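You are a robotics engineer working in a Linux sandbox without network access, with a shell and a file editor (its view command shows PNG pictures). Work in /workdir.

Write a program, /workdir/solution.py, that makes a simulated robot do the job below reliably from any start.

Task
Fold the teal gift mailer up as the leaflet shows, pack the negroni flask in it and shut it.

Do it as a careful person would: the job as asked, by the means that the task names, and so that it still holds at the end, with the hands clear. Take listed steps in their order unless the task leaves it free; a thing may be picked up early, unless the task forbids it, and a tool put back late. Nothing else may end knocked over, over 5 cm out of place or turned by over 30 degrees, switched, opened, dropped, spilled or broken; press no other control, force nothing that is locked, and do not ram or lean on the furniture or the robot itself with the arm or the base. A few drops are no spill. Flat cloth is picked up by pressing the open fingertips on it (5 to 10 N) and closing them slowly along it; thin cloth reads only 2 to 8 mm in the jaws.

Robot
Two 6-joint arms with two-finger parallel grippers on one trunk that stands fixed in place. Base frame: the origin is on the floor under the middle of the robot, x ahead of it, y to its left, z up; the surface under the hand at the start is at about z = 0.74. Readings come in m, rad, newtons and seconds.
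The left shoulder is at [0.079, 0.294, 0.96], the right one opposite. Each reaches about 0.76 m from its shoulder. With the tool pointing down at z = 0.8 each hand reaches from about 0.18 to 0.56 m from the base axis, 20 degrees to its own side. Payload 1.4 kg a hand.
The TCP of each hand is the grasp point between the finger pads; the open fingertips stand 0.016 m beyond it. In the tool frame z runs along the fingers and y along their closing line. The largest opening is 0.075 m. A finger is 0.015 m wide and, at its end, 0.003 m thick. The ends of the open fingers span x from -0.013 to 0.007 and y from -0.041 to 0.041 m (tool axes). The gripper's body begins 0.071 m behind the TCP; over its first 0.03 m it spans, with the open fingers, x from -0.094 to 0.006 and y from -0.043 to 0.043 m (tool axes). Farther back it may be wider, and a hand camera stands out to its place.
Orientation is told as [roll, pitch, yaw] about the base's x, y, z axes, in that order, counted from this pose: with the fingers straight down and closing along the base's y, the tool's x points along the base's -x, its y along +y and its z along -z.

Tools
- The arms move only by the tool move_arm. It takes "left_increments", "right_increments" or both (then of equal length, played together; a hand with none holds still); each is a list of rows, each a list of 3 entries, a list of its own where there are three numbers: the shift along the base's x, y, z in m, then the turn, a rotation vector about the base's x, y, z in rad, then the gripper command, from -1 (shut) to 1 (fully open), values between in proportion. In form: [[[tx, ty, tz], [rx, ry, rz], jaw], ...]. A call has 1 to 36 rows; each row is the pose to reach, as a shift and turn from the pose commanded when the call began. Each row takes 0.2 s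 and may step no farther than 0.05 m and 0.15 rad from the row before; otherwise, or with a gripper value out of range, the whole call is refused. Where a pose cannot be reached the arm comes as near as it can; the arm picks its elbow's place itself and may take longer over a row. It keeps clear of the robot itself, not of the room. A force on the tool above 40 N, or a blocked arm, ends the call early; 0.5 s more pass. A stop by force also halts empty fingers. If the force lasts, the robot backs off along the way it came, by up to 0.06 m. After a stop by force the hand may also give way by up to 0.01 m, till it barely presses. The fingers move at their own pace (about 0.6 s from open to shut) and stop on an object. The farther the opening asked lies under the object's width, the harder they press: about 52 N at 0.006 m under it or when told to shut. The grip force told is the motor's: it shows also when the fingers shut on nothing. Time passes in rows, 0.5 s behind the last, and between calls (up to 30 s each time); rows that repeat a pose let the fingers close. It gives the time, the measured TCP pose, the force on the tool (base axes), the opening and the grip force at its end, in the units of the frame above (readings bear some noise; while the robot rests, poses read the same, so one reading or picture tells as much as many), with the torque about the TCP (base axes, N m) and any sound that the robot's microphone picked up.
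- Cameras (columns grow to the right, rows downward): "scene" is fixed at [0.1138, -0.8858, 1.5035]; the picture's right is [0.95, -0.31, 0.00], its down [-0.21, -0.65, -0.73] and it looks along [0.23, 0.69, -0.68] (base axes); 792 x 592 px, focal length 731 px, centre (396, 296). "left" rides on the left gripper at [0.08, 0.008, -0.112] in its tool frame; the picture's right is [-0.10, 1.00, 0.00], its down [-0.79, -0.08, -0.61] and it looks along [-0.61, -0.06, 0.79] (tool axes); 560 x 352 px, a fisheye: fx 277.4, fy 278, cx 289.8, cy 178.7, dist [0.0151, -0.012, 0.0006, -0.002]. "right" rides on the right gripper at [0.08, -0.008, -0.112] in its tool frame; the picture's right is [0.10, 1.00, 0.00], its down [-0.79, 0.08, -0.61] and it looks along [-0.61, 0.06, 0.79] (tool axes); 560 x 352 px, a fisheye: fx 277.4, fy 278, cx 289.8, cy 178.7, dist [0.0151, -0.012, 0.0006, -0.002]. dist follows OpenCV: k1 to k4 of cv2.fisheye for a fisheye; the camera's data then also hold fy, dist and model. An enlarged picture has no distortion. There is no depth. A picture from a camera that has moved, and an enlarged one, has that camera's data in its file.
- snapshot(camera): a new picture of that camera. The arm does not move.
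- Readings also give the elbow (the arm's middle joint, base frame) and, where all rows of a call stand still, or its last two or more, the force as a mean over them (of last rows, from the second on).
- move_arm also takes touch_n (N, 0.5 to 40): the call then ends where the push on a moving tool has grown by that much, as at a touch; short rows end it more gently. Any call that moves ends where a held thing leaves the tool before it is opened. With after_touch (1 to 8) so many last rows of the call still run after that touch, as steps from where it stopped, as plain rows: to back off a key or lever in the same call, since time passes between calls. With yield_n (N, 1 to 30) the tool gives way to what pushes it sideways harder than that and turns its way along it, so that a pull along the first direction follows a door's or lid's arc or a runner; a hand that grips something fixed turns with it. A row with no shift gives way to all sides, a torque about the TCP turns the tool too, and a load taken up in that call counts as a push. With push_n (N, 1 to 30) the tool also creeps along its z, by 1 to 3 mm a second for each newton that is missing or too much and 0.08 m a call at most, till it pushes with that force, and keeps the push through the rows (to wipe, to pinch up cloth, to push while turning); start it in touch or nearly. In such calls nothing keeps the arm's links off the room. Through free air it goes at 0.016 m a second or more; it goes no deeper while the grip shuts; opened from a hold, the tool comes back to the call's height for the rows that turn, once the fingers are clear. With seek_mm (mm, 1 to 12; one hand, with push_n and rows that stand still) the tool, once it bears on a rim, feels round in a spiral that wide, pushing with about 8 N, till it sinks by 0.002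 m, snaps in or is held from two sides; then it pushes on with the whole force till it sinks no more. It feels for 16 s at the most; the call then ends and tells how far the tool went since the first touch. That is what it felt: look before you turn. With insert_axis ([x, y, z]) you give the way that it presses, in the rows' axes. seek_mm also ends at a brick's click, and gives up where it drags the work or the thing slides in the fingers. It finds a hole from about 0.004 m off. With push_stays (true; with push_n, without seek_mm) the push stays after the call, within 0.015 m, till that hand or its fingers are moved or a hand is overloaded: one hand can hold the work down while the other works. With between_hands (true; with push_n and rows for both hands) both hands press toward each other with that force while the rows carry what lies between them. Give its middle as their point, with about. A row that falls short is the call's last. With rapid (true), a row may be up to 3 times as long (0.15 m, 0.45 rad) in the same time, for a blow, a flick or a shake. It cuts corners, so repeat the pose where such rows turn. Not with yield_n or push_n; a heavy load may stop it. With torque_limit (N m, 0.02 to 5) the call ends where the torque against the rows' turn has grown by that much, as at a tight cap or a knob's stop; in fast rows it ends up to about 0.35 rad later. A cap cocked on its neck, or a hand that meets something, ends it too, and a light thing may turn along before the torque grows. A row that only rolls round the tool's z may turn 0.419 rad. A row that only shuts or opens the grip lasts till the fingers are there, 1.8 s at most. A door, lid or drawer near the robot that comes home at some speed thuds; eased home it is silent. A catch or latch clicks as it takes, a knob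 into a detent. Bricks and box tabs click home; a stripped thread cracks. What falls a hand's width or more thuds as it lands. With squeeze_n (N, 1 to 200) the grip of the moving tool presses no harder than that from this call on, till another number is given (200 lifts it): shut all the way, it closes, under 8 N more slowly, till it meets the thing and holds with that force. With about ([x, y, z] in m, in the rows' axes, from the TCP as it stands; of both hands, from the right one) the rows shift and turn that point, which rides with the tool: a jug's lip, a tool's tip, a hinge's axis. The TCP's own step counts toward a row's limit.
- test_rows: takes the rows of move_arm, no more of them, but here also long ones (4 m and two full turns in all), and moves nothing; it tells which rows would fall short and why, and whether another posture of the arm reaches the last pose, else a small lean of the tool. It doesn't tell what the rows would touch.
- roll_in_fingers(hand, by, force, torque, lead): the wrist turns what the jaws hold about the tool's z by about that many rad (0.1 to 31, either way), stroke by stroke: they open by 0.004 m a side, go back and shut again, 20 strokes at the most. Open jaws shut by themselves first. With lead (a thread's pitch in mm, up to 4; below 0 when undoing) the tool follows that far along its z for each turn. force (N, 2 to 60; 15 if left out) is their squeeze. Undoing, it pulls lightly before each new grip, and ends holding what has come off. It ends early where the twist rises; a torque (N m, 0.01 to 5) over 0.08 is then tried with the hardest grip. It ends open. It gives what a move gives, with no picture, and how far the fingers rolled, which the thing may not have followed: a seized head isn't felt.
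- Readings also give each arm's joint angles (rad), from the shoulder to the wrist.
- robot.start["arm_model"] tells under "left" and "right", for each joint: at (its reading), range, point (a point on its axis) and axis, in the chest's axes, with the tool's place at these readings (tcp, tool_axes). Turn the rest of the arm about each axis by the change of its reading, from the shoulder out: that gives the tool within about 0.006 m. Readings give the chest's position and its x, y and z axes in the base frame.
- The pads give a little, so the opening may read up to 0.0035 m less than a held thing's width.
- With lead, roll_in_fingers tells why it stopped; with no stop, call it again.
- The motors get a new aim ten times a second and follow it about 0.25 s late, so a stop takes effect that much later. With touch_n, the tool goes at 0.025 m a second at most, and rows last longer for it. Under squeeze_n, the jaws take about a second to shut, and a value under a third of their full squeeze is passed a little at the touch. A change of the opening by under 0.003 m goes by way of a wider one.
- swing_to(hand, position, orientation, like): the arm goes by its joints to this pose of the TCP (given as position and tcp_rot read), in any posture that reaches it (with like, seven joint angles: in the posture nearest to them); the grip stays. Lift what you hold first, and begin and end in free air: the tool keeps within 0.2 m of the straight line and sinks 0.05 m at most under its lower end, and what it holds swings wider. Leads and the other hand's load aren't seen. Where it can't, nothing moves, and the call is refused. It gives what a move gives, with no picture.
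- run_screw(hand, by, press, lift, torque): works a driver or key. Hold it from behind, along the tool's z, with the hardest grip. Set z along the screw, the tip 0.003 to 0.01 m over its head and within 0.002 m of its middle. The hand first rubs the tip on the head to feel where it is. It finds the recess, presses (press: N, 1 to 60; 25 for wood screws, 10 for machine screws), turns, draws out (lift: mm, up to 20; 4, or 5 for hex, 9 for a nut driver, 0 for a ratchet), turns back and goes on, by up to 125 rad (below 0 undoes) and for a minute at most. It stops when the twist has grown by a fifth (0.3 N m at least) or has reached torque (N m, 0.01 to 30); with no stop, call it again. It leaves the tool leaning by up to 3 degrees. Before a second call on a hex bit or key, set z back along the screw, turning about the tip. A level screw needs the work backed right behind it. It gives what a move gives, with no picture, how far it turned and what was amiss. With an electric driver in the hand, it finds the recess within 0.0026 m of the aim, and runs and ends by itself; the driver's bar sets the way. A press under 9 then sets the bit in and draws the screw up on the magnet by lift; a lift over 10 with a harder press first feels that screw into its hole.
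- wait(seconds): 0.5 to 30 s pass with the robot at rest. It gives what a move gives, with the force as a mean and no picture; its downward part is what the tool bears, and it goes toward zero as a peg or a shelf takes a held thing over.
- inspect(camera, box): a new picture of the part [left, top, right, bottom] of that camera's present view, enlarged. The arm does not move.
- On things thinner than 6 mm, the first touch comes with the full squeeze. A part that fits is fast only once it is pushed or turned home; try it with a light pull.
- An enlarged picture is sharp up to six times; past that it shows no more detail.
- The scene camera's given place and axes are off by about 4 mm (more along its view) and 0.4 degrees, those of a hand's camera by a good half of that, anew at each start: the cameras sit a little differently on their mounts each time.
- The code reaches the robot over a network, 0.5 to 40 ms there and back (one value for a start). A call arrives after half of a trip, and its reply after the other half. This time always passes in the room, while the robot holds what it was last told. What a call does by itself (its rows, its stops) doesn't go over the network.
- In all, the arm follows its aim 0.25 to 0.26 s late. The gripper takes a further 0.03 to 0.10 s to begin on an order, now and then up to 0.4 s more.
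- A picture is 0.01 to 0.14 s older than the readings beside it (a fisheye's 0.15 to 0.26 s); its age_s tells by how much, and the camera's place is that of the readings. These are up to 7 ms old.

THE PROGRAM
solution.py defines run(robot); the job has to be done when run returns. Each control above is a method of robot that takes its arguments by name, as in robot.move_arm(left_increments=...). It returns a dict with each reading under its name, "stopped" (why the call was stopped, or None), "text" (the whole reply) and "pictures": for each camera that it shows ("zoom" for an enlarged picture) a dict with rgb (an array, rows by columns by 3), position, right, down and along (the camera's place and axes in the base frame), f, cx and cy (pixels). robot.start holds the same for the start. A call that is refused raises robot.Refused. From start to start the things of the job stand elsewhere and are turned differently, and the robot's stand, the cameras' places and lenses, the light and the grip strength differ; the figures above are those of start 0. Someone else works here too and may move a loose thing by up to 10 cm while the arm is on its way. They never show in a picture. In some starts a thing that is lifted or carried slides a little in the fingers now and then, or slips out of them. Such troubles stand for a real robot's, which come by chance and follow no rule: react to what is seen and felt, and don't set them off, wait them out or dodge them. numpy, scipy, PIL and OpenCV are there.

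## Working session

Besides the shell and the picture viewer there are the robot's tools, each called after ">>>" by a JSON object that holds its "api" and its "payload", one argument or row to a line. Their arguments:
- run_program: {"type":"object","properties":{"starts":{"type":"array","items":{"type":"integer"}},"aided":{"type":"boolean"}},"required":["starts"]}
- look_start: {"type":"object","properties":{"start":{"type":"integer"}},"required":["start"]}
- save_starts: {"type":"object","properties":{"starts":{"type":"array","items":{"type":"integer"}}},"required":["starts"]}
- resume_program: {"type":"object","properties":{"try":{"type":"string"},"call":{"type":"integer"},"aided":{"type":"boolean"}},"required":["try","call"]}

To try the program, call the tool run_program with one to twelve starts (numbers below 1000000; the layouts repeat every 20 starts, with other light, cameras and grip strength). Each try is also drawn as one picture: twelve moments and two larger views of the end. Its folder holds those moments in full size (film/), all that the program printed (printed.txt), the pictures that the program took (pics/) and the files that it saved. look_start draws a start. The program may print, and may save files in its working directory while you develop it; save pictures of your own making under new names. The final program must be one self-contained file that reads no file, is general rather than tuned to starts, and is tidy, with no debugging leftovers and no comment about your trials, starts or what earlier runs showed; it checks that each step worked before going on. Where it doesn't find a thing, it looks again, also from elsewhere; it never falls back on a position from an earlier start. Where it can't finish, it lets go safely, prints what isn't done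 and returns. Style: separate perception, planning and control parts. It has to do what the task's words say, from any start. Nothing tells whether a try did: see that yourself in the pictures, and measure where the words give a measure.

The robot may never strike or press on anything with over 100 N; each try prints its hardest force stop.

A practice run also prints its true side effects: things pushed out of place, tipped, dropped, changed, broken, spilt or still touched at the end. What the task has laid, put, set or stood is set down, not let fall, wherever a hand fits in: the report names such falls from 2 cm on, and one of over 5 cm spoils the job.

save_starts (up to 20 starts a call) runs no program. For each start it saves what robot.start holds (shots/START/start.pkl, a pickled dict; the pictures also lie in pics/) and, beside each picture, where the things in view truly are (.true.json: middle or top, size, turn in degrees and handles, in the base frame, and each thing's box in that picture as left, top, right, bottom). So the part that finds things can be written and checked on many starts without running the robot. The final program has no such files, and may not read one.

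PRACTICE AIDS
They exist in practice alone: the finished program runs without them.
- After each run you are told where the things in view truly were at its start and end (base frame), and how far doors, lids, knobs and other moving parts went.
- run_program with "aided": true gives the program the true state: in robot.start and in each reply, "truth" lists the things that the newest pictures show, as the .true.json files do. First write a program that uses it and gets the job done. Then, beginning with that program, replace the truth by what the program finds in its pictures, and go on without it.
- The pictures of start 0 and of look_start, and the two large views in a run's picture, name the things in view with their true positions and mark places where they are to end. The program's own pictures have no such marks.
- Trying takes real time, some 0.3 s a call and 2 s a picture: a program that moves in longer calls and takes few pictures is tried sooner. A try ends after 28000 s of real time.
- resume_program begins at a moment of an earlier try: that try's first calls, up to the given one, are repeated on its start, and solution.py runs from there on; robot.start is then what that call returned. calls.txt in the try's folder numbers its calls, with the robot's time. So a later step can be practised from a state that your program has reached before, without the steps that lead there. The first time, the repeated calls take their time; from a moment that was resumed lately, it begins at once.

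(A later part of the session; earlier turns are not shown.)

>>> {"api": "run_program", "payload": {
  "starts": [40,41,44,46,48,50,51,53,55,58],
  "aided": true
}}

```text
start 40: the program ran to its end; ended at 854 s after 527 calls; force stops 0; side effects: none; picture: runs/088_start40/film.png
truly, at the start (base frame, m): teal gift mailer middle [0.29, -0.026, 0.741], turned -94.0 degrees; negroni flask middle [0.45, 0.341, 0.753], turned 97.0 degrees; teal gift mailer inside top [0.294, -0.026, 0.743], turned -94.0 degrees; teal gift mailer left inner wall middle [0.303, 0.156, 0.741], turned to 0.0 degrees (shut 90.0, open 0.0); teal gift mailer front wall middle [0.209, -0.02, 0.741], turned to 0.0 degrees (shut 90.0, open 0.0); teal gift mailer right outer wall middle [0.282, -0.146, 0.741], turned to -0.0 degrees (shut 90.0, open 0.0); teal gift mailer left wall top middle [0.301, 0.126, 0.741], turned to 0.0 degrees (shut 90.0, open 0.0); teal gift mailer right front ear middle [0.203, -0.133, 0.741], turned to -0.0 degrees (shut 90.0, open 0.0); teal gift mailer back wall middle [0.372, -0.031, 0.741], turned to -0.0 degrees (shut 90.0, open 0.0); teal gift mailer right wall top middle [0.28, -0.177, 0.741], turned to 0.0 degrees (shut 90.0, open 0.0); teal gift mailer right back ear middle [0.363, -0.144, 0.741], turned to 0.0 degrees (shut 90.0, open 0.0); teal gift mailer left outer wall middle [0.299, 0.095, 0.741], turned to -0.0 degrees (shut 90.0, open 0.0); teal gift mailer left back ear middle [0.378, 0.082, 0.741], turned to 0.0 degrees (shut 90.0, open 0.0); teal gift mailer right inner wall middle [0.278, -0.207, 0.741], turned to 0.0 degrees (shut 90.0, open 0.0); teal gift mailer left front ear middle [0.218, 0.093, 0.741],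 turned to -0.0 degrees (shut 90.0, open 0.0); teal gift mailer lid middle [0.451, -0.037, 0.741], turned to -0.0 degrees (shut 90.0, open 0.0)
truly, at the end (base frame, m): teal gift mailer middle [0.372, 0.061, 0.741], turned -85.0 degrees; negroni flask middle [0.372, 0.06, 0.756], turned 5.0 degrees; teal gift mailer right wall top middle [0.38, -0.028, 0.796], turned to 92.9 degrees (shut 90.0, open 0.0); teal gift mailer left wall top middle [0.364, 0.151, 0.797], turned to 80.0 degrees (shut 90.0, open 0.0); teal gift mailer right lid wing middle [0.383, -0.021, 0.786], turned to 87.9 degrees (shut 90.0, open 0.0); teal gift mailer left lid wing middle [0.368, 0.144, 0.786], turned to 88.5 degrees (shut 90.0, open 0.0); teal gift mailer right outer wall middle [0.381, -0.032, 0.769], turned to 89.5 degrees (shut 90.0, open 0.0); teal gift mailer left outer wall middle [0.364, 0.155, 0.769], turned to 89.5 degrees (shut 90.0, open 0.0); teal gift mailer left inner wall middle [0.364, 0.148, 0.771], turned to 99.1 degrees (shut 90.0, open 0.0); teal gift mailer right inner wall middle [0.38, -0.025, 0.769], turned to 87.1 degrees (shut 90.0, open 0.0); teal gift mailer tuck flap middle [0.324, 0.057, 0.79], turned to 90.3 degrees (shut 90.0, open 0.0); teal gift mailer lid middle [0.379, 0.062, 0.805], turned to 85.4 degrees (shut 90.0, open 0.0); teal gift mailer front wall middle [0.317, 0.056, 0.769], turned to 87.3 degrees (shut 90.0, open 0.0); teal gift mailer back wall middle [0.428, 0.067, 0.769], turned to 84.9 degrees (shut 90.0, open 0.0)
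truly, parts that move: teal gift mailer left inner wall turns from 90 (shut) to 0 (open) degrees: 0 at the start, -1.6 to 110.6 on the way, 99.1 at the end; teal gift mailer front wall turns from 90 (shut) to 0 (open) degrees: 0 at the start, 0 to 140.4 on the way, 87.3 at the end; teal gift mailer right outer wall turns from 90 (shut) to 0 (open) degrees: -0 at the start, -0.1 to 90.5 on the way, 89.5 at the end; teal gift mailer left wall top turns from 90 (shut) to 0 (open) degrees: 0 at the start, -1.6 to 94.5 on the way, 80 at the end; teal gift mailer right front ear turns from 90 (shut) to 0 (open) degrees: -0 at the start, -11.7 to 142.1 on the way, 89.4 at the end; teal gift mailer back wall turns from 90 (shut) to 0 (open) degrees: -0 at the start, -0 to 137.4 on the way, 84.9 at the end; teal gift mailer right wall top turns from 90 (shut) to 0 (open) degrees: 0 at the start, 0 to 98.7 on the way, 92.9 at the end; teal gift mailer right back ear turns from 90 (shut) to 0 (open) degrees: 0 at the start, -4.3 to 143.2 on the way, 89.4 at the end

start 41: the program ran to its end; ended at 767 s after 461 calls; force stops 0; side effects: none; picture: runs/088_start41/film.png
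truly, at the start (base frame, m): teal gift mailer middle [0.278, -0.068, 0.741], turned -120.0 degrees; negroni flask middle [0.375, 0.255, 0.753], turned -74.0 degrees; teal gift mailer inside top [0.281, -0.07, 0.743], turned -120.0 degrees; teal gift mailer back wall middle [0.349, -0.108, 0.741], turned to -0.0 degrees (shut 90.0, open 0.0); teal gift mailer left inner wall middle [0.368, 0.091, 0.741], turned to 0.0 degrees (shut 90.0, open 0.0); teal gift mailer right back ear middle [0.291, -0.206, 0.741], turned to 0.0 degrees (shut 90.0, open 0.0); teal gift mailer lid middle [0.418, -0.148, 0.741], turned to -0.0 degrees (shut 90.0, open 0.0); teal gift mailer left wall top middle [0.353, 0.064, 0.741], turned to 0.0 degrees (shut 90.0, open 0.0); teal gift mailer right outer wall middle [0.218, -0.173, 0.741], turned to -0.0 degrees (shut 90.0, open 0.0); teal gift mailer left back ear middle [0.404, -0.009, 0.741], turned to 0.0 degrees (shut 90.0, open 0.0); teal gift mailer front wall middle [0.207, -0.027, 0.741], turned to 0.0 degrees (shut 90.0, open 0.0); teal gift mailer left front ear middle [0.265, 0.071, 0.741], turned to -0.0 degrees (shut 90.0, open 0.0); teal gift mailer left outer wall middle [0.338, 0.037, 0.741], turned to -0.0 degrees (shut 90.0, open 0.0); teal gift mailer right lid wing middle [0.368, -0.237, 0.741], turned to 0.0 degrees (shut 90.0, open 0.0); teal gift mailer right wall top middle [0.203, -0.199, 0.741], turned to 0.0 degrees (shut 90.0, open 0.0); teal gift mailer left lid wing middle [0.469, -0.06, 0.741], turned to 0.0 degrees (shut 90.0, open 0.0)
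truly, at the end (base frame, m): teal gift mailer right wall top middle [0.386, -0.019, 0.796], turned to 93.4 degrees (shut 90.0, open 0.0); teal gift mailer left wall top middle [0.379, 0.162, 0.797], turned to 81.1 degrees (shut 90.0, open 0.0); teal gift mailer right lid wing middle [0.387, -0.011, 0.774], turned to 87.6 degrees (shut 90.0, open 0.0); teal gift mailer right outer wall middle [0.386, -0.022, 0.769], turned to 89.5 degrees (shut 90.0, open 0.0); teal gift mailer left lid wing middle [0.382, 0.154, 0.774], turned to 88.9 degrees (shut 90.0, open 0.0); teal gift mailer right inner wall middle [0.386, -0.015, 0.769], turned to 87.0 degrees (shut 90.0, open 0.0); teal gift mailer left outer wall middle [0.379, 0.165, 0.769], turned to 89.5 degrees (shut 90.0, open 0.0); teal gift mailer left inner wall middle [0.38, 0.158, 0.77], turned to 98.1 degrees (shut 90.0, open 0.0); teal gift mailer lid middle [0.384, 0.072, 0.794], turned to 92.7 degrees (shut 90.0, open 0.0); teal gift mailer front wall middle [0.328, 0.07, 0.769], turned to 88.9 degrees (shut 90.0, open 0.0); teal gift mailer tuck flap middle [0.332, 0.07, 0.768], turned to 86.7 degrees (shut 90.0, open 0.0)
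truly, parts that move: teal gift mailer back wall turns from 90 (shut) to 0 (open) degrees: -0 at the start, -0.4 to 137.2 on the way, 89.8 at the end; teal gift mailer left inner wall turns from 90 (shut) to 0 (open) degrees: 0 at the start, -1.6 to 108.1 on the way, 98.1 at the end; teal gift mailer right back ear turns from 90 (shut) to 0 (open) degrees: 0 at the start, -3.9 to 145.3 on the way, 89.5 at the end; teal gift mailer lid turns from 90 (shut) to 0 (open) degrees: -0 at the start, -15.5 to 92.7 on the way, 92.7 at the end; teal gift mailer left wall top turns from 90 (shut) to 0 (open) degrees: 0 at the start, -1.6 to 98.2 on the way, 81.1 at the end; teal gift mailer right outer wall turns from 90 (shut) to 0 (open) degrees: -0 at the start, -0.1 to 90.5 on the way, 89.5 at the end; teal gift mailer left back ear turns from 90 (shut) to 0 (open) degrees: 0 at the start, -6.4 to 141.4 on the way, 89.5 at the end; teal gift mailer front wall turns from 90 (shut) to 0 (open) degrees: 0 at the start, 0 to 141.6 on the way, 88.9 at the end

start 44: the program ran to its end; ended at 652 s after 411 calls; force stops 0; side effects: none; picture: runs/088_start44/film.png
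truly, at the start (base frame, m): teal gift mailer middle [0.343, -0.178, 0.741], turned -65.0 degrees; negroni flask middle [0.522, 0.067, 0.753], turned 84.0 degrees; teal gift mailer inside top [0.347, -0.177, 0.743], turned -65.0 degrees; teal gift mailer left inner wall middle [0.267, -0.013, 0.741], turned to 0.0 degrees (shut 90.0, open 0.0); teal gift mailer front wall middle [0.269, -0.212, 0.741], turned to 0.0 degrees (shut 90.0, open 0.0); teal gift mailer left wall top middle [0.279, -0.041, 0.741], turned to 0.0 degrees (shut 90.0, open 0.0); teal gift mailer right front ear middle [0.318, -0.315, 0.741], turned to -0.0 degrees (shut 90.0, open 0.0); teal gift mailer left outer wall middle [0.292, -0.069, 0.741], turned to -0.0 degrees (shut 90.0, open 0.0); teal gift mailer right outer wall middle [0.394, -0.288, 0.741], turned to -0.0 degrees (shut 90.0, open 0.0); teal gift mailer left back ear middle [0.368, -0.042, 0.741], turned to 0.0 degrees (shut 90.0, open 0.0); teal gift mailer right wall top middle [0.407, -0.316, 0.741], turned to 0.0 degrees (shut 90.0, open 0.0); teal gift mailer left front ear middle [0.223, -0.109, 0.741], turned to -0.0 degrees (shut 90.0, open 0.0); teal gift mailer back wall middle [0.417, -0.144, 0.741], turned to -0.0 degrees (shut 90.0, open 0.0); teal gift mailer right inner wall middle [0.42, -0.344, 0.741], turned to 0.0 degrees (shut 90.0, open 0.0); teal gift mailer right back ear middle [0.464, -0.248, 0.741], turned to 0.0 degrees (shut 90.0, open 0.0); teal gift mailer left lid wing middle [0.448, -0.018, 0.741], turned to 0.0 degrees (shut 90.0, open 0.0)
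truly, at the end (base frame, m): teal gift mailer middle [0.342, 0.117, 0.741], turned -71.0 degrees; negroni flask middle [0.554, 0.351, 0.753], turned 91.0 degrees; teal gift mailer inside top [0.346, 0.118, 0.743], turned -71.0 degrees; teal gift mailer left lid wing middle [0.36, 0.231, 0.85], turned to -1.3 degrees (shut 90.0, open 0.0); teal gift mailer left wall top middle [0.313, 0.202, 0.797], turned to 78.8 degrees (shut 90.0, open 0.0); teal gift mailer left outer wall middle [0.312, 0.205, 0.769], turned to 89.6 degrees (shut 90.0, open 0.0); teal gift mailer left inner wall middle [0.314, 0.199, 0.771], turned to 100.3 degrees (shut 90.0, open 0.0); teal gift mailer right front ear middle [0.343, 0.015, 0.768], turned to 73.0 degrees (shut 90.0, open 0.0); teal gift mailer tuck flap middle [0.392, 0.134, 0.925], turned to 0.4 degrees (shut 90.0, open 0.0); teal gift mailer right lid wing middle [0.425, 0.038, 0.85], turned to 0.9 degrees (shut 90.0, open 0.0); teal gift mailer lid middle [0.393, 0.134, 0.849], turned to -0.1 degrees (shut 90.0, open 0.0); teal gift mailer right inner wall middle [0.399, -0.05, 0.764], turned to 3.2 degrees (shut 90.0, open 0.0); teal gift mailer right wall top middle [0.391, -0.026, 0.747], turned to 28.6 degrees (shut 90.0, open 0.0); teal gift mailer right outer wall middle [0.381, 0.003, 0.743], turned to 3.6 degrees (shut 90.0, open 0.0); teal gift mailer right back ear middle [0.401, 0.039, 0.768], turned to 81.8 degrees (shut 90.0, open 0.0); teal gift mailer front wall middle [0.291, 0.099, 0.769], turned to 89.6 degrees (shut 90.0, open 0.0)
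truly, parts that move: teal gift mailer left inner wall turns from 90 (shut) to 0 (open) degrees: 0 at the start, -1.5 to 110.2 on the way, 100.3 at the end; teal gift mailer front wall turns from 90 (shut) to 0 (open) degrees: 0 at the start, 0 to 141.1 on the way, 89.6 at the end; teal gift mailer left wall top turns from 90 (shut) to 0 (open) degrees: 0 at the start, -1.6 to 79.9 on the way, 78.8 at the end; teal gift mailer right front ear turns from 90 (shut) to 0 (open) degrees: -0 at the start, -13.2 to 134.8 on the way, 73 at the end; teal gift mailer left outer wall turns from 90 (shut) to 0 (open) degrees: -0 at the start, -4.5 to 90.3 on the way, 89.6 at the end; teal gift mailer right outer wall turns from 90 (shut) to 0 (open) degrees: -0 at the start, -0.1 to 16.2 on the way, 3.6 at the end; teal gift mailer left back ear turns from 90 (shut) to 0 (open) degrees: 0 at the start, -4.5 to 145.3 on the way, 89.5 at the end; teal gift mailer right wall top turns from 90 (shut) to 0 (open) degrees: 0 at the start, 0 to 46 on the way, 28.6 at the end

start 46: the program ran to its end; ended at 685 s after 426 calls; force stops 0; side effects: none; picture: runs/088_start46/film.png
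truly, at the start (base frame, m): teal gift mailer middle [0.323, -0.154, 0.741], turned -92.0 degrees; negroni flask middle [0.421, 0.186, 0.753], turned -140.0 degrees; teal gift mailer inside top [0.327, -0.154, 0.743], turned -92.0 degrees; teal gift mailer right outer wall middle [0.32, -0.275, 0.741], turned to -0.0 degrees (shut 90.0, open 0.0); teal gift mailer left inner wall middle [0.328, 0.028, 0.741], turned to 0.0 degrees (shut 90.0, open 0.0); teal gift mailer right wall top middle [0.319, -0.306, 0.741], turned to 0.0 degrees (shut 90.0, open 0.0); teal gift mailer right front ear middle [0.24, -0.265, 0.741], turned to -0.0 degrees (shut 90.0, open 0.0); teal gift mailer left wall top middle [0.327, -0.002, 0.741], turned to 0.0 degrees (shut 90.0, open 0.0); teal gift mailer right inner wall middle [0.318, -0.336, 0.741], turned to 0.0 degrees (shut 90.0, open 0.0); teal gift mailer right back ear middle [0.4, -0.27, 0.741], turned to 0.0 degrees (shut 90.0, open 0.0); teal gift mailer left outer wall middle [0.327, -0.033, 0.741], turned to -0.0 degrees (shut 90.0, open 0.0); teal gift mailer front wall middle [0.242, -0.152, 0.741], turned to 0.0 degrees (shut 90.0, open 0.0); teal gift mailer back wall middle [0.405, -0.156, 0.741], turned to -0.0 degrees (shut 90.0, open 0.0); teal gift mailer left front ear middle [0.246, -0.038, 0.741], turned to -0.0 degrees (shut 90.0, open 0.0); teal gift mailer left back ear middle [0.406, -0.043, 0.741], turned to 0.0 degrees (shut 90.0, open 0.0); teal gift mailer right lid wing middle [0.483, -0.26, 0.741], turned to 0.0 degrees (shut 90.0, open 0.0)
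truly, at the end (base frame, m): teal gift mailer middle [0.387, 0.044, 0.741], turned -89.0 degrees; negroni flask middle [0.545, 0.38, 0.753], turned -60.0 degrees; teal gift mailer inside top [0.391, 0.044, 0.743], turned -89.0 degrees; teal gift mailer left inner wall middle [0.385, 0.145, 0.801], turned to 70.8 degrees (shut 90.0, open 0.0); teal gift mailer left wall top middle [0.385, 0.171, 0.788], turned to 37.9 degrees (shut 90.0, open 0.0); teal gift mailer right front ear middle [0.353, -0.05, 0.771], turned to 82.8 degrees (shut 90.0, open 0.0); teal gift mailer left front ear middle [0.35, 0.137, 0.771], turned to 80.0 degrees (shut 90.0, open 0.0); teal gift mailer left outer wall middle [0.385, 0.154, 0.763], turned to 51.9 degrees (shut 90.0, open 0.0); teal gift mailer right wall top middle [0.389, -0.108, 0.742], turned to 0.7 degrees (shut 90.0, open 0.0); teal gift mailer right outer wall middle [0.388, -0.077, 0.742], turned to 0.7 degrees (shut 90.0, open 0.0); teal gift mailer right inner wall middle [0.389, -0.139, 0.743], turned to 0.8 degrees (shut 90.0, open 0.0); teal gift mailer right back ear middle [0.425, -0.049, 0.772], turned to 83.2 degrees (shut 90.0, open 0.0); teal gift mailer left back ear middle [0.423, 0.138, 0.772], turned to 81.0 degrees (shut 90.0, open 0.0); teal gift mailer left lid wing middle [0.47, 0.147, 0.845], turned to 3.1 degrees (shut 90.0, open 0.0); teal gift mailer right lid wing middle [0.474, -0.057, 0.845], turned to 0.8 degrees (shut 90.0, open 0.0); teal gift mailer front wall middle [0.329, 0.043, 0.768], turned to 81.5 degrees (shut 90.0, open 0.0)
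truly, parts that move: teal gift mailer right outer wall turns from 90 (shut) to 0 (open) degrees: -0 at the start, -0.1 to 2.8 on the way, 0.7 at the end; teal gift mailer left inner wall turns from 90 (shut) to 0 (open) degrees: 0 at the start, -1.6 to 124.4 on the way, 70.8 at the end; teal gift mailer right wall top turns from 90 (shut) to 0 (open) degrees: 0 at the start, 0 to 1.8 on the way, 0.7 at the end; teal gift mailer right front ear turns from 90 (shut) to 0 (open) degrees: -0 at the start, -11.8 to 143.6 on the way, 82.8 at the end; teal gift mailer left wall top turns from 90 (shut) to 0 (open) degrees: 0 at the start, -1.6 to 69.3 on the way, 37.9 at the end; teal gift mailer right inner wall turns from 90 (shut) to 0 (open) degrees: 0 at the start, 0 to 1.3 on the way, 0.8 at the end; teal gift mailer right back ear turns from 90 (shut) to 0 (open) degrees: 0 at the start, -3.5 to 144.5 on the way, 83.2 at the end; teal gift mailer left outer wall turns from 90 (shut) to 0 (open) degrees: -0 at the start, -2.4 to 90.6 on the way, 51.9 at the end

start 48: the program ran to its end; ended at 117 s after 96 calls; force stops 0; side effects: none; picture: runs/088_start48/film.png
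truly, at the start (base frame, m): teal gift mailer middle [0.255, -0.125, 0.741], turned -122.0 degrees; negroni flask middle [0.279, 0.32, 0.753], turned 46.0 degrees; teal gift mailer inside top [0.258, -0.127, 0.743], turned -122.0 degrees; teal gift mailer lid middle [0.392, -0.209, 0.741], turned to -0.0 degrees (shut 90.0, open 0.0); teal gift mailer back wall middle [0.324, -0.167, 0.741], turned to -0.0 degrees (shut 90.0, open 0.0); teal gift mailer tuck flap middle [0.457, -0.249, 0.741], turned to -0.0 degrees (shut 90.0, open 0.0); teal gift mailer right lid wing middle [0.34, -0.296, 0.741], turned to 0.0 degrees (shut 90.0, open 0.0); teal gift mailer left lid wing middle [0.446, -0.123, 0.741], turned to 0.0 degrees (shut 90.0, open 0.0); teal gift mailer right back ear middle [0.264, -0.263, 0.741], turned to 0.0 degrees (shut 90.0, open 0.0); teal gift mailer left back ear middle [0.382, -0.07, 0.741], turned to 0.0 degrees (shut 90.0, open 0.0); teal gift mailer right outer wall middle [0.191, -0.228, 0.741], turned to -0.0 degrees (shut 90.0, open 0.0); teal gift mailer left inner wall middle [0.35, 0.031, 0.741], turned to 0.0 degrees (shut 90.0, open 0.0); teal gift mailer left wall top middle [0.334, 0.005, 0.741], turned to 0.0 degrees (shut 90.0, open 0.0); teal gift mailer left front ear middle [0.246, 0.014, 0.741], turned to -0.0 degrees (shut 90.0, open 0.0); teal gift mailer right wall top middle [0.175, -0.254, 0.741], turned to 0.0 degrees (shut 90.0, open 0.0); teal gift mailer left outer wall middle [0.318, -0.021, 0.741], turned to -0.0 degrees (shut 90.0, open 0.0)
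truly, at the end (base frame, m): teal gift mailer middle [0.39, 0.036, 0.742], turned -92.0 degrees; negroni flask middle [0.347, 0.429, 0.753], turned 90.0 degrees; teal gift mailer inside top [0.394, 0.036, 0.743], turned -92.0 degrees; teal gift mailer right front ear middle [0.307, -0.075, 0.742], turned to 0.2 degrees (shut 90.0, open 0.0); teal gift mailer left front ear middle [0.313, 0.152, 0.742], turned to 0.1 degrees (shut 90.0, open 0.0); teal gift mailer right wall top middle [0.386, -0.116, 0.742], turned to 0.4 degrees (shut 90.0, open 0.0); teal gift mailer right outer wall middle [0.387, -0.085, 0.742], turned to -0.0 degrees (shut 90.0, open 0.0); teal gift mailer left wall top middle [0.394, 0.188, 0.742], turned to 0.6 degrees (shut 90.0, open 0.0); teal gift mailer left outer wall middle [0.394, 0.157, 0.741], turned to -0.0 degrees (shut 90.0, open 0.0); teal gift mailer right inner wall middle [0.385, -0.146, 0.742], turned to 0.0 degrees (shut 90.0, open 0.0); teal gift mailer left inner wall middle [0.395, 0.218, 0.742], turned to -0.0 degrees (shut 90.0, open 0.0); teal gift mailer front wall middle [0.309, 0.038, 0.742], turned to 0.3 degrees (shut 90.0, open 0.0); teal gift mailer right back ear middle [0.467, -0.079, 0.742], turned to 0.3 degrees (shut 90.0, open 0.0); teal gift mailer left back ear middle [0.474, 0.148, 0.742], turned to 0.3 degrees (shut 90.0, open 0.0); teal gift mailer back wall middle [0.472, 0.034, 0.742], turned to 0.0 degrees (shut 90.0, open 0.0); teal gift mailer left lid wing middle [0.555, 0.134, 0.742], turned to 0.2 degrees (shut 90.0, open 0.0)
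truly, parts that move: teal gift mailer lid turns from 90 (shut) to 0 (open) degrees: -0 at the start, -0 to -0 on the way, -0 at the end; teal gift mailer back wall turns from 90 (shut) to 0 (open) degrees: -0 at the start, -0 to -0 on the way, 0 at the end; teal gift mailer tuck flap turns from 90 (shut) to 0 (open) degrees: -0 at the start, -0 to -0 on the way, 0 at the end; teal gift mailer right lid wing turns from 90 (shut) to 0 (open) degrees: 0 at the start, 0 to 0.2 on the way, 0.2 at the end; teal gift mailer left lid wing turns from 90 (shut) to 0 (open) degrees: 0 at the start, 0 to 0.2 on the way, 0.2 at the end; teal gift mailer right back ear turns from 90 (shut) to 0 (open) degrees: 0 at the start, 0 to 0.3 on the way, 0.3 at the end; teal gift mailer left back ear turns from 90 (shut) to 0 (open) degrees: 0 at the start, 0 to 0.3 on the way, 0.3 at the end; teal gift mailer right outer wall turns from 90 (shut) to 0 (open) degrees: -0 at the start, -0.1 to 0.1 on the way, -0 at the end

start 50: the program ran to its end; ended at 703 s after 437 calls; force stops 0; side effects: gift lid is still touched; gift flap is still touched; gift right dust is still touched; gift right roll is still touched; picture: runs/088_start50/film.png
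truly, at the start (base frame, m): teal gift mailer middle [0.29, -0.128, 0.741], turned -106.0 degrees; negroni flask middle [0.362, 0.191, 0.753], turned -131.0 degrees; teal gift mailer inside top [0.294, -0.129, 0.743], turned -106.0 degrees; teal gift mailer back wall middle [0.369, -0.15, 0.741], turned to -0.0 degrees (shut 90.0, open 0.0); teal gift mailer right back ear middle [0.337, -0.259, 0.741], turned to 0.0 degrees (shut 90.0, open 0.0); teal gift mailer lid middle [0.446, -0.171, 0.741], turned to -0.0 degrees (shut 90.0, open 0.0); teal gift mailer right lid wing middle [0.419, -0.27, 0.741], turned to 0.0 degrees (shut 90.0, open 0.0); teal gift mailer right outer wall middle [0.257, -0.244, 0.741], turned to -0.0 degrees (shut 90.0, open 0.0); teal gift mailer right wall top middle [0.249, -0.274, 0.741], turned to 0.0 degrees (shut 90.0, open 0.0); teal gift mailer left back ear middle [0.398, -0.04, 0.741], turned to 0.0 degrees (shut 90.0, open 0.0); teal gift mailer front wall middle [0.212, -0.106, 0.741], turned to 0.0 degrees (shut 90.0, open 0.0); teal gift mailer left lid wing middle [0.474, -0.073, 0.741], turned to 0.0 degrees (shut 90.0, open 0.0); teal gift mailer left outer wall middle [0.323, -0.011, 0.741], turned to -0.0 degrees (shut 90.0, open 0.0); teal gift mailer tuck flap middle [0.519, -0.192, 0.741], turned to -0.0 degrees (shut 90.0, open 0.0); teal gift mailer right inner wall middle [0.241, -0.303, 0.741], turned to 0.0 degrees (shut 90.0, open 0.0); teal gift mailer right front ear middle [0.182, -0.215, 0.741], turned to -0.0 degrees (shut 90.0, open 0.0)
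truly, at the end (base frame, m): teal gift mailer middle [0.36, 0.066, 0.741], turned -79.0 degrees; negroni flask middle [0.372, 0.07, 0.756], turned -175.0 degrees; teal gift mailer inside top [0.364, 0.067, 0.743], turned -79.0 degrees; teal gift mailer right wall top middle [0.377, -0.022, 0.796], turned to 94.2 degrees (shut 90.0, open 0.0); teal gift mailer right lid wing middle [0.371, -0.015, 0.796], turned to 89.7 degrees (shut 90.0, open 0.0); teal gift mailer tuck flap middle [0.322, 0.059, 0.81], turned to 127.8 degrees (shut 90.0, open 0.0); teal gift mailer lid middle [0.363, 0.067, 0.815], turned to 68.1 degrees (shut 90.0, open 0.0); teal gift mailer right outer wall middle [0.377, -0.025, 0.769], turned to 90.4 degrees (shut 90.0, open 0.0); teal gift mailer right inner wall middle [0.376, -0.019, 0.769], turned to 86.3 degrees (shut 90.0, open 0.0); teal gift mailer front wall middle [0.306, 0.056, 0.769], turned to 88.4 degrees (shut 90.0, open 0.0); teal gift mailer back wall middle [0.412, 0.076, 0.769], turned to 91.4 degrees (shut 90.0, open 0.0); teal gift mailer left lid wing middle [0.34, 0.146, 0.796], turned to 88.2 degrees (shut 90.0, open 0.0); teal gift mailer left wall top middle [0.343, 0.155, 0.797], turned to 86.5 degrees (shut 90.0, open 0.0); teal gift mailer left inner wall middle [0.343, 0.151, 0.77], turned to 92.7 degrees (shut 90.0, open 0.0); teal gift mailer left outer wall middle [0.342, 0.158, 0.769], turned to 89.5 degrees (shut 90.0, open 0.0)
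truly, parts that move: teal gift mailer back wall turns from 90 (shut) to 0 (open) degrees: -0 at the start, -0.2 to 136.8 on the way, 91.4 at the end; teal gift mailer right back ear turns from 90 (shut) to 0 (open) degrees: 0 at the start, -3.2 to 145.2 on the way, 89.9 at the end; teal gift mailer lid turns from 90 (shut) to 0 (open) degrees: -0 at the start, -15.2 to 69.2 on the way, 68.1 at the end; teal gift mailer right lid wing turns from 90 (shut) to 0 (open) degrees: 0 at the start, 0 to 148.9 on the way, 89.7 at the end; teal gift mailer right outer wall turns from 90 (shut) to 0 (open) degrees: -0 at the start, -0.2 to 90.5 on the way, 90.4 at the end; teal gift mailer right wall top turns from 90 (shut) to 0 (open) degrees: 0 at the start, 0 to 99.1 on the way, 94.2 at the end; teal gift mailer left back ear turns from 90 (shut) to 0 (open) degrees: 0 at the start, -5.3 to 141.1 on the way, 89.5 at the end; teal gift mailer front wall turns from 90 (shut) to 0 (open) degrees: 0 at the start, 0 to 140.8 on the way, 88.4 at the end

start 51: the program ran to its end; ended at 661 s after 405 calls; force stops 0; side effects: none; picture: runs/088_start51/film.png
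truly, at the start (base frame, m): teal gift mailer middle [0.318, -0.037, 0.741], turned -87.0 degrees; negroni flask middle [0.543, 0.172, 0.753], turned 168.0 degrees; teal gift mailer inside top [0.322, -0.037, 0.743], turned -87.0 degrees; teal gift mailer right outer wall middle [0.324, -0.158, 0.741], turned to -0.0 degrees (shut 90.0, open 0.0); teal gift mailer right wall top middle [0.326, -0.189, 0.741], turned to 0.0 degrees (shut 90.0, open 0.0); teal gift mailer right front ear middle [0.244, -0.155, 0.741], turned to -0.0 degrees (shut 90.0, open 0.0); teal gift mailer right inner wall middle [0.327, -0.219, 0.741], turned to 0.0 degrees (shut 90.0, open 0.0); teal gift mailer right back ear middle [0.404, -0.147, 0.741], turned to 0.0 degrees (shut 90.0, open 0.0); teal gift mailer front wall middle [0.237, -0.042, 0.741], turned to -0.0 degrees (shut 90.0, open 0.0); teal gift mailer back wall middle [0.399, -0.033, 0.741], turned to -0.0 degrees (shut 90.0, open 0.0); teal gift mailer right lid wing middle [0.485, -0.131, 0.741], turned to 0.0 degrees (shut 90.0, open 0.0); teal gift mailer lid middle [0.479, -0.029, 0.741], turned to -0.0 degrees (shut 90.0, open 0.0); teal gift mailer left outer wall middle [0.311, 0.083, 0.741], turned to -0.0 degrees (shut 90.0, open 0.0); teal gift mailer left front ear middle [0.232, 0.072, 0.741], turned to -0.0 degrees (shut 90.0, open 0.0); teal gift mailer left back ear middle [0.392, 0.08, 0.741], turned to 0.0 degrees (shut 90.0, open 0.0); teal gift mailer left wall top middle [0.31, 0.114, 0.741], turned to 0.0 degrees (shut 90.0, open 0.0)
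truly, at the end (base frame, m): teal gift mailer middle [0.377, 0.047, 0.741], turned -90.0 degrees; negroni flask middle [0.358, 0.436, 0.753], turned -91.0 degrees; teal gift mailer inside top [0.381, 0.047, 0.743], turned -90.0 degrees; teal gift mailer left inner wall middle [0.377, 0.148, 0.8], turned to 71.2 degrees (shut 90.0, open 0.0); teal gift mailer left wall top middle [0.377, 0.174, 0.789], turned to 38.7 degrees (shut 90.0, open 0.0); teal gift mailer left front ear middle [0.342, 0.14, 0.771], turned to 81.0 degrees (shut 90.0, open 0.0); teal gift mailer right front ear middle [0.343, -0.046, 0.771], turned to 82.8 degrees (shut 90.0, open 0.0); teal gift mailer left outer wall middle [0.377, 0.157, 0.763], turned to 52.2 degrees (shut 90.0, open 0.0); teal gift mailer left back ear middle [0.414, 0.14, 0.772], turned to 81.4 degrees (shut 90.0, open 0.0); teal gift mailer right wall top middle [0.378, -0.105, 0.742], turned to 0.7 degrees (shut 90.0, open 0.0); teal gift mailer right outer wall middle [0.378, -0.074, 0.742], turned to 0.8 degrees (shut 90.0, open 0.0); teal gift mailer left lid wing middle [0.461, 0.149, 0.845], turned to 3.2 degrees (shut 90.0, open 0.0); teal gift mailer right inner wall middle [0.379, -0.135, 0.743], turned to 0.8 degrees (shut 90.0, open 0.0); teal gift mailer right back ear middle [0.415, -0.046, 0.772], turned to 83.0 degrees (shut 90.0, open 0.0); teal gift mailer right lid wing middle [0.463, -0.055, 0.845], turned to 0.9 degrees (shut 90.0, open 0.0); teal gift mailer front wall middle [0.32, 0.046, 0.768], turned to 81.7 degrees (shut 90.0, open 0.0)
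truly, parts that move: teal gift mailer right outer wall turns from 90 (shut) to 0 (open) degrees: -0 at the start, -0 to 2.8 on the way, 0.8 at the end; teal gift mailer right wall top turns from 90 (shut) to 0 (open) degrees: 0 at the start, 0 to 1.6 on the way, 0.7 at the end; teal gift mailer right front ear turns from 90 (shut) to 0 (open) degrees: -0 at the start, -11.7 to 143.7 on the way, 82.8 at the end; teal gift mailer right inner wall turns from 90 (shut) to 0 (open) degrees: 0 at the start, 0 to 1.3 on the way, 0.8 at the end; teal gift mailer right back ear turns from 90 (shut) to 0 (open) degrees: 0 at the start, -0.6 to 144.1 on the way, 83 at the end; teal gift mailer front wall turns from 90 (shut) to 0 (open) degrees: -0 at the start, -0 to 140.4 on the way, 81.7 at the end; teal gift mailer back wall turns from 90 (shut) to 0 (open) degrees: -0 at the start, -0 to 137.2 on the way, 88.7 at the end; teal gift mailer right lid wing turns from 90 (shut) to 0 (open) degrees: 0 at the start, 0 to 1.3 on the way, 0.9 at the end

start 53: the program ran to its end; ended at 733 s after 449 calls; force stops 0; side effects: none; picture: runs/088_start53/film.png
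truly, at the start (base frame, m): teal gift mailer middle [0.315, -0.103, 0.741], turned -79.0 degrees; negroni flask middle [0.448, 0.085, 0.753], turned -72.0 degrees; teal gift mailer inside top [0.319, -0.103, 0.743], turned -79.0 degrees; teal gift mailer right outer wall middle [0.339, -0.222, 0.741], turned to -0.0 degrees (shut 90.0, open 0.0); teal gift mailer front wall middle [0.235, -0.119, 0.741], turned to 0.0 degrees (shut 90.0, open 0.0); teal gift mailer right front ear middle [0.259, -0.23, 0.741], turned to -0.0 degrees (shut 90.0, open 0.0); teal gift mailer right wall top middle [0.345, -0.252, 0.741], turned to 0.0 degrees (shut 90.0, open 0.0); teal gift mailer right back ear middle [0.416, -0.199, 0.741], turned to 0.0 degrees (shut 90.0, open 0.0); teal gift mailer back wall middle [0.395, -0.087, 0.741], turned to -0.0 degrees (shut 90.0, open 0.0); teal gift mailer right inner wall middle [0.351, -0.282, 0.741], turned to 0.0 degrees (shut 90.0, open 0.0); teal gift mailer left front ear middle [0.214, -0.008, 0.741], turned to -0.0 degrees (shut 90.0, open 0.0); teal gift mailer left outer wall middle [0.291, 0.015, 0.741], turned to -0.0 degrees (shut 90.0, open 0.0); teal gift mailer right lid wing middle [0.494, -0.172, 0.741], turned to 0.0 degrees (shut 90.0, open 0.0); teal gift mailer lid middle [0.473, -0.072, 0.741], turned to -0.0 degrees (shut 90.0, open 0.0); teal gift mailer left back ear middle [0.371, 0.024, 0.741], turned to 0.0 degrees (shut 90.0, open 0.0); teal gift mailer left wall top middle [0.285, 0.045, 0.741], turned to 0.0 degrees (shut 90.0, open 0.0)
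truly, at the end (base frame, m): teal gift mailer right wall top middle [0.392, -0.02, 0.796], turned to 94.1 degrees (shut 90.0, open 0.0); teal gift mailer left wall top middle [0.369, 0.159, 0.797], turned to 82.5 degrees (shut 90.0, open 0.0); teal gift mailer right front ear middle [0.36, -0.024, 0.769], turned to 89.4 degrees (shut 90.0, open 0.0); teal gift mailer left front ear middle [0.338, 0.155, 0.769], turned to 89.4 degrees (shut 90.0, open 0.0); teal gift mailer right lid wing middle [0.394, -0.012, 0.774], turned to 87.5 degrees (shut 90.0, open 0.0); teal gift mailer right outer wall middle [0.392, -0.023, 0.769], turned to 89.5 degrees (shut 90.0, open 0.0); teal gift mailer right inner wall middle [0.392, -0.016, 0.769], turned to 86.4 degrees (shut 90.0, open 0.0); teal gift mailer left lid wing middle [0.373, 0.152, 0.774], turned to 88.9 degrees (shut 90.0, open 0.0); teal gift mailer left outer wall middle [0.369, 0.163, 0.769], turned to 89.5 degrees (shut 90.0, open 0.0); teal gift mailer left inner wall middle [0.37, 0.156, 0.77], turned to 96.7 degrees (shut 90.0, open 0.0); teal gift mailer lid middle [0.383, 0.07, 0.794], turned to 93.8 degrees (shut 90.0, open 0.0); teal gift mailer front wall middle [0.325, 0.063, 0.769], turned to 86.6 degrees (shut 90.0, open 0.0); teal gift mailer tuck flap middle [0.331, 0.063, 0.768], turned to 85.3 degrees (shut 90.0, open 0.0); teal gift mailer back wall middle [0.435, 0.077, 0.769], turned to 88.7 degrees (shut 90.0, open 0.0)
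truly, parts that move: teal gift mailer right outer wall turns from 90 (shut) to 0 (open) degrees: -0 at the start, -0.1 to 90.5 on the way, 89.5 at the end; teal gift mailer front wall turns from 90 (shut) to 0 (open) degrees: 0 at the start, 0 to 143.8 on the way, 86.6 at the end; teal gift mailer right front ear turns from 90 (shut) to 0 (open) degrees: -0 at the start, -21.1 to 140.8 on the way, 89.4 at the end; teal gift mailer right wall top turns from 90 (shut) to 0 (open) degrees: 0 at the start, 0 to 98.7 on the way, 94.1 at the end; teal gift mailer right back ear turns from 90 (shut) to 0 (open) degrees: 0 at the start, -4.2 to 145.4 on the way, 89.5 at the end; teal gift mailer back wall turns from 90 (shut) to 0 (open) degrees: -0 at the start, -0 to 137.3 on the way, 88.7 at the end; teal gift mailer right inner wall turns from 90 (shut) to 0 (open) degrees: 0 at the start, 0 to 105.2 on the way, 86.4 at the end; teal gift mailer left front ear turns from 90 (shut) to 0 (open) degrees: -0 at the start, -22.4 to 146.2 on the way, 89.4 at the end

start 55: the program ran to its end; ended at 731 s after 448 calls; force stops 0; side effects: none; picture: runs/088_start55/film.png
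truly, at the start (base frame, m): teal gift mailer middle [0.304, -0.124, 0.741], turned -80.0 degrees; negroni flask middle [0.29, 0.257, 0.753], turned 41.0 degrees; teal gift mailer inside top [0.308, -0.123, 0.743], turned -80.0 degrees; teal gift mailer left inner wall middle [0.273, 0.056, 0.741], turned to 0.0 degrees (shut 90.0, open 0.0); teal gift mailer left wall top middle [0.278, 0.026, 0.741], turned to 0.0 degrees (shut 90.0, open 0.0); teal gift mailer right outer wall middle [0.324, -0.243, 0.741], turned to -0.0 degrees (shut 90.0, open 0.0); teal gift mailer left outer wall middle [0.283, -0.004, 0.741], turned to -0.0 degrees (shut 90.0, open 0.0); teal gift mailer right back ear middle [0.402, -0.222, 0.741], turned to 0.0 degrees (shut 90.0, open 0.0); teal gift mailer right wall top middle [0.329, -0.273, 0.741], turned to 0.0 degrees (shut 90.0, open 0.0); teal gift mailer left front ear middle [0.206, -0.025, 0.741], turned to -0.0 degrees (shut 90.0, open 0.0); teal gift mailer right inner wall middle [0.335, -0.303, 0.741], turned to 0.0 degrees (shut 90.0, open 0.0); teal gift mailer right front ear middle [0.244, -0.249, 0.741], turned to -0.0 degrees (shut 90.0, open 0.0); teal gift mailer back wall middle [0.384, -0.11, 0.741], turned to -0.0 degrees (shut 90.0, open 0.0); teal gift mailer left back ear middle [0.364, 0.002, 0.741], turned to 0.0 degrees (shut 90.0, open 0.0); teal gift mailer front wall middle [0.224, -0.137, 0.741], turned to 0.0 degrees (shut 90.0, open 0.0); teal gift mailer right lid wing middle [0.481, -0.197, 0.741], turned to 0.0 degrees (shut 90.0, open 0.0)
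truly, at the end (base frame, m): teal gift mailer middle [0.381, 0.053, 0.741], turned -89.0 degrees; negroni flask middle [0.345, 0.445, 0.753], turned 90.0 degrees; teal gift mailer inside top [0.385, 0.053, 0.743], turned -89.0 degrees; teal gift mailer left inner wall middle [0.379, 0.155, 0.8], turned to 72.5 degrees (shut 90.0, open 0.0); teal gift mailer left wall top middle [0.379, 0.18, 0.788], turned to 37.4 degrees (shut 90.0, open 0.0); teal gift mailer left front ear middle [0.344, 0.147, 0.771], turned to 79.8 degrees (shut 90.0, open 0.0); teal gift mailer right front ear middle [0.348, -0.04, 0.771], turned to 83.5 degrees (shut 90.0, open 0.0); teal gift mailer left outer wall middle [0.379, 0.164, 0.763], turned to 52.0 degrees (shut 90.0, open 0.0); teal gift mailer right wall top middle [0.383, -0.099, 0.742], turned to 0.8 degrees (shut 90.0, open 0.0); teal gift mailer right outer wall middle [0.383, -0.068, 0.742], turned to 0.5 degrees (shut 90.0, open 0.0); teal gift mailer left back ear middle [0.417, 0.147, 0.772], turned to 80.9 degrees (shut 90.0, open 0.0); teal gift mailer right inner wall middle [0.384, -0.129, 0.743], turned to 0.8 degrees (shut 90.0, open 0.0); teal gift mailer right back ear middle [0.42, -0.038, 0.772], turned to 84.3 degrees (shut 90.0, open 0.0); teal gift mailer left lid wing middle [0.465, 0.157, 0.845], turned to 3.7 degrees (shut 90.0, open 0.0); teal gift mailer front wall middle [0.323, 0.052, 0.768], turned to 81.2 degrees (shut 90.0, open 0.0); teal gift mailer right lid wing middle [0.47, -0.047, 0.844], turned to -0.9 degrees (shut 90.0, open 0.0)
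truly, parts that move: teal gift mailer left inner wall turns from 90 (shut) to 0 (open) degrees: 0 at the start, -1.6 to 123.7 on the way, 72.5 at the end; teal gift mailer left wall top turns from 90 (shut) to 0 (open) degrees: 0 at the start, -1.6 to 67.2 on the way, 37.4 at the end; teal gift mailer right outer wall turns from 90 (shut) to 0 (open) degrees: -0 at the start, -0.1 to 2.8 on the way, 0.5 at the end; teal gift mailer left outer wall turns from 90 (shut) to 0 (open) degrees: -0 at the start, -3.9 to 90.6 on the way, 52 at the end; teal gift mailer right back ear turns from 90 (shut) to 0 (open) degrees: 0 at the start, -3.6 to 146.2 on the way, 84.3 at the end; teal gift mailer right wall top turns from 90 (shut) to 0 (open) degrees: 0 at the start, 0 to 1.8 on the way, 0.8 at the end; teal gift mailer left front ear turns from 90 (shut) to 0 (open) degrees: -0 at the start, -11.6 to 134.1 on the way, 79.8 at the end; teal gift mailer right inner wall turns from 90 (shut) to 0 (open) degrees: 0 at the start, 0 to 1.3 on the way, 0.8 at the end

start 58: the program ran to its end; ended at 680 s after 425 calls; force stops 0; side effects: none; picture: runs/088_start58/film.png
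truly, at the start (base frame, m): teal gift mailer middle [0.426, -0.072, 0.741], turned -131.0 degrees; negroni flask middle [0.61, 0.149, 0.753], turned -22.0 degrees; teal gift mailer inside top [0.429, -0.075, 0.743], turned -131.0 degrees; teal gift mailer right wall top middle [0.327, -0.187, 0.741], turned to 0.0 degrees (shut 90.0, open 0.0); teal gift mailer right front ear middle [0.291, -0.106, 0.741], turned to -0.0 degrees (shut 90.0, open 0.0); teal gift mailer right inner wall middle [0.307, -0.21, 0.741], turned to 0.0 degrees (shut 90.0, open 0.0); teal gift mailer right outer wall middle [0.347, -0.164, 0.741], turned to -0.0 degrees (shut 90.0, open 0.0); teal gift mailer right back ear middle [0.413, -0.211, 0.741], turned to 0.0 degrees (shut 90.0, open 0.0); teal gift mailer front wall middle [0.365, -0.019, 0.741], turned to 0.0 degrees (shut 90.0, open 0.0); teal gift mailer back wall middle [0.488, -0.126, 0.741], turned to -0.0 degrees (shut 90.0, open 0.0); door lever middle [0.573, 0.589, 1.021], turned to -0.0 degrees (shut 0.0, open 40.0); teal gift mailer right lid wing middle [0.483, -0.256, 0.741], turned to 0.0 degrees (shut 90.0, open 0.0); door middle [0.369, 0.793, 0.999], turned to 0.0 degrees (shut 0.0, open 100.0); teal gift mailer lid middle [0.549, -0.178, 0.741], turned to -0.0 degrees (shut 90.0, open 0.0); teal gift mailer left front ear middle [0.44, 0.066, 0.741], turned to -0.0 degrees (shut 90.0, open 0.0); teal gift mailer left outer wall middle [0.505, 0.019, 0.741], turned to -0.0 degrees (shut 90.0, open 0.0)
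truly, at the end (base frame, m): teal gift mailer middle [0.411, -0.06, 0.741], turned -92.0 degrees; negroni flask middle [0.584, 0.209, 0.753], turned 90.0 degrees; teal gift mailer inside top [0.415, -0.06, 0.743], turned -92.0 degrees; teal gift mailer left inner wall middle [0.414, 0.042, 0.8], turned to 71.8 degrees (shut 90.0, open 0.0); teal gift mailer left wall top middle [0.414, 0.068, 0.788], turned to 38.2 degrees (shut 90.0, open 0.0); teal gift mailer right front ear middle [0.375, -0.154, 0.769], turned to 75.9 degrees (shut 90.0, open 0.0); teal gift mailer left front ear middle [0.381, 0.034, 0.769], turned to 83.1 degrees (shut 90.0, open 0.0); teal gift mailer left outer wall middle [0.414, 0.051, 0.763], turned to 51.8 degrees (shut 90.0, open 0.0); teal gift mailer right wall top middle [0.406, -0.211, 0.742], turned to 0.8 degrees (shut 90.0, open 0.0); teal gift mailer right outer wall middle [0.407, -0.181, 0.742], turned to 0.2 degrees (shut 90.0, open 0.0); teal gift mailer right inner wall middle [0.406, -0.242, 0.743], turned to 0.8 degrees (shut 90.0, open 0.0); teal gift mailer right back ear middle [0.445, -0.153, 0.772], turned to 83.3 degrees (shut 90.0, open 0.0); teal gift mailer left back ear middle [0.45, 0.031, 0.772], turned to 84.4 degrees (shut 90.0, open 0.0); teal gift mailer front wall middle [0.355, -0.058, 0.769], turned to 85.5 degrees (shut 90.0, open 0.0); teal gift mailer right lid wing middle [0.492, -0.164, 0.845], turned to 0.8 degrees (shut 90.0, open 0.0); teal gift mailer left lid wing middle [0.496, 0.04, 0.846], turned to 5.4 degrees (shut 90.0, open 0.0)
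truly, parts that move: teal gift mailer right wall top turns from 90 (shut) to 0 (open) degrees: 0 at the start, 0 to 1.6 on the way, 0.8 at the end; teal gift mailer right front ear turns from 90 (shut) to 0 (open) degrees: -0 at the start, -26.8 to 142 on the way, 75.9 at the end; teal gift mailer right inner wall turns from 90 (shut) to 0 (open) degrees: 0 at the start, 0 to 1.3 on the way, 0.8 at the end; teal gift mailer right outer wall turns from 90 (shut) to 0 (open) degrees: -0 at the start, -0.6 to 2.8 on the way, 0.2 at the end; teal gift mailer right back ear turns from 90 (shut) to 0 (open) degrees: 0 at the start, -4.3 to 144.6 on the way, 83.3 at the end; teal gift mailer front wall turns from 90 (shut) to 0 (open) degrees: 0 at the start, 0 to 145.9 on the way, 85.5 at the end; teal gift mailer back wall turns from 90 (shut) to 0 (open) degrees: -0 at the start, -0.2 to 137.3 on the way, 88.5 at the end; door lever turns from 0 (shut) to 40 (open) degrees: -0 at the start, -0 to -0 on the way, -0 at the end
```

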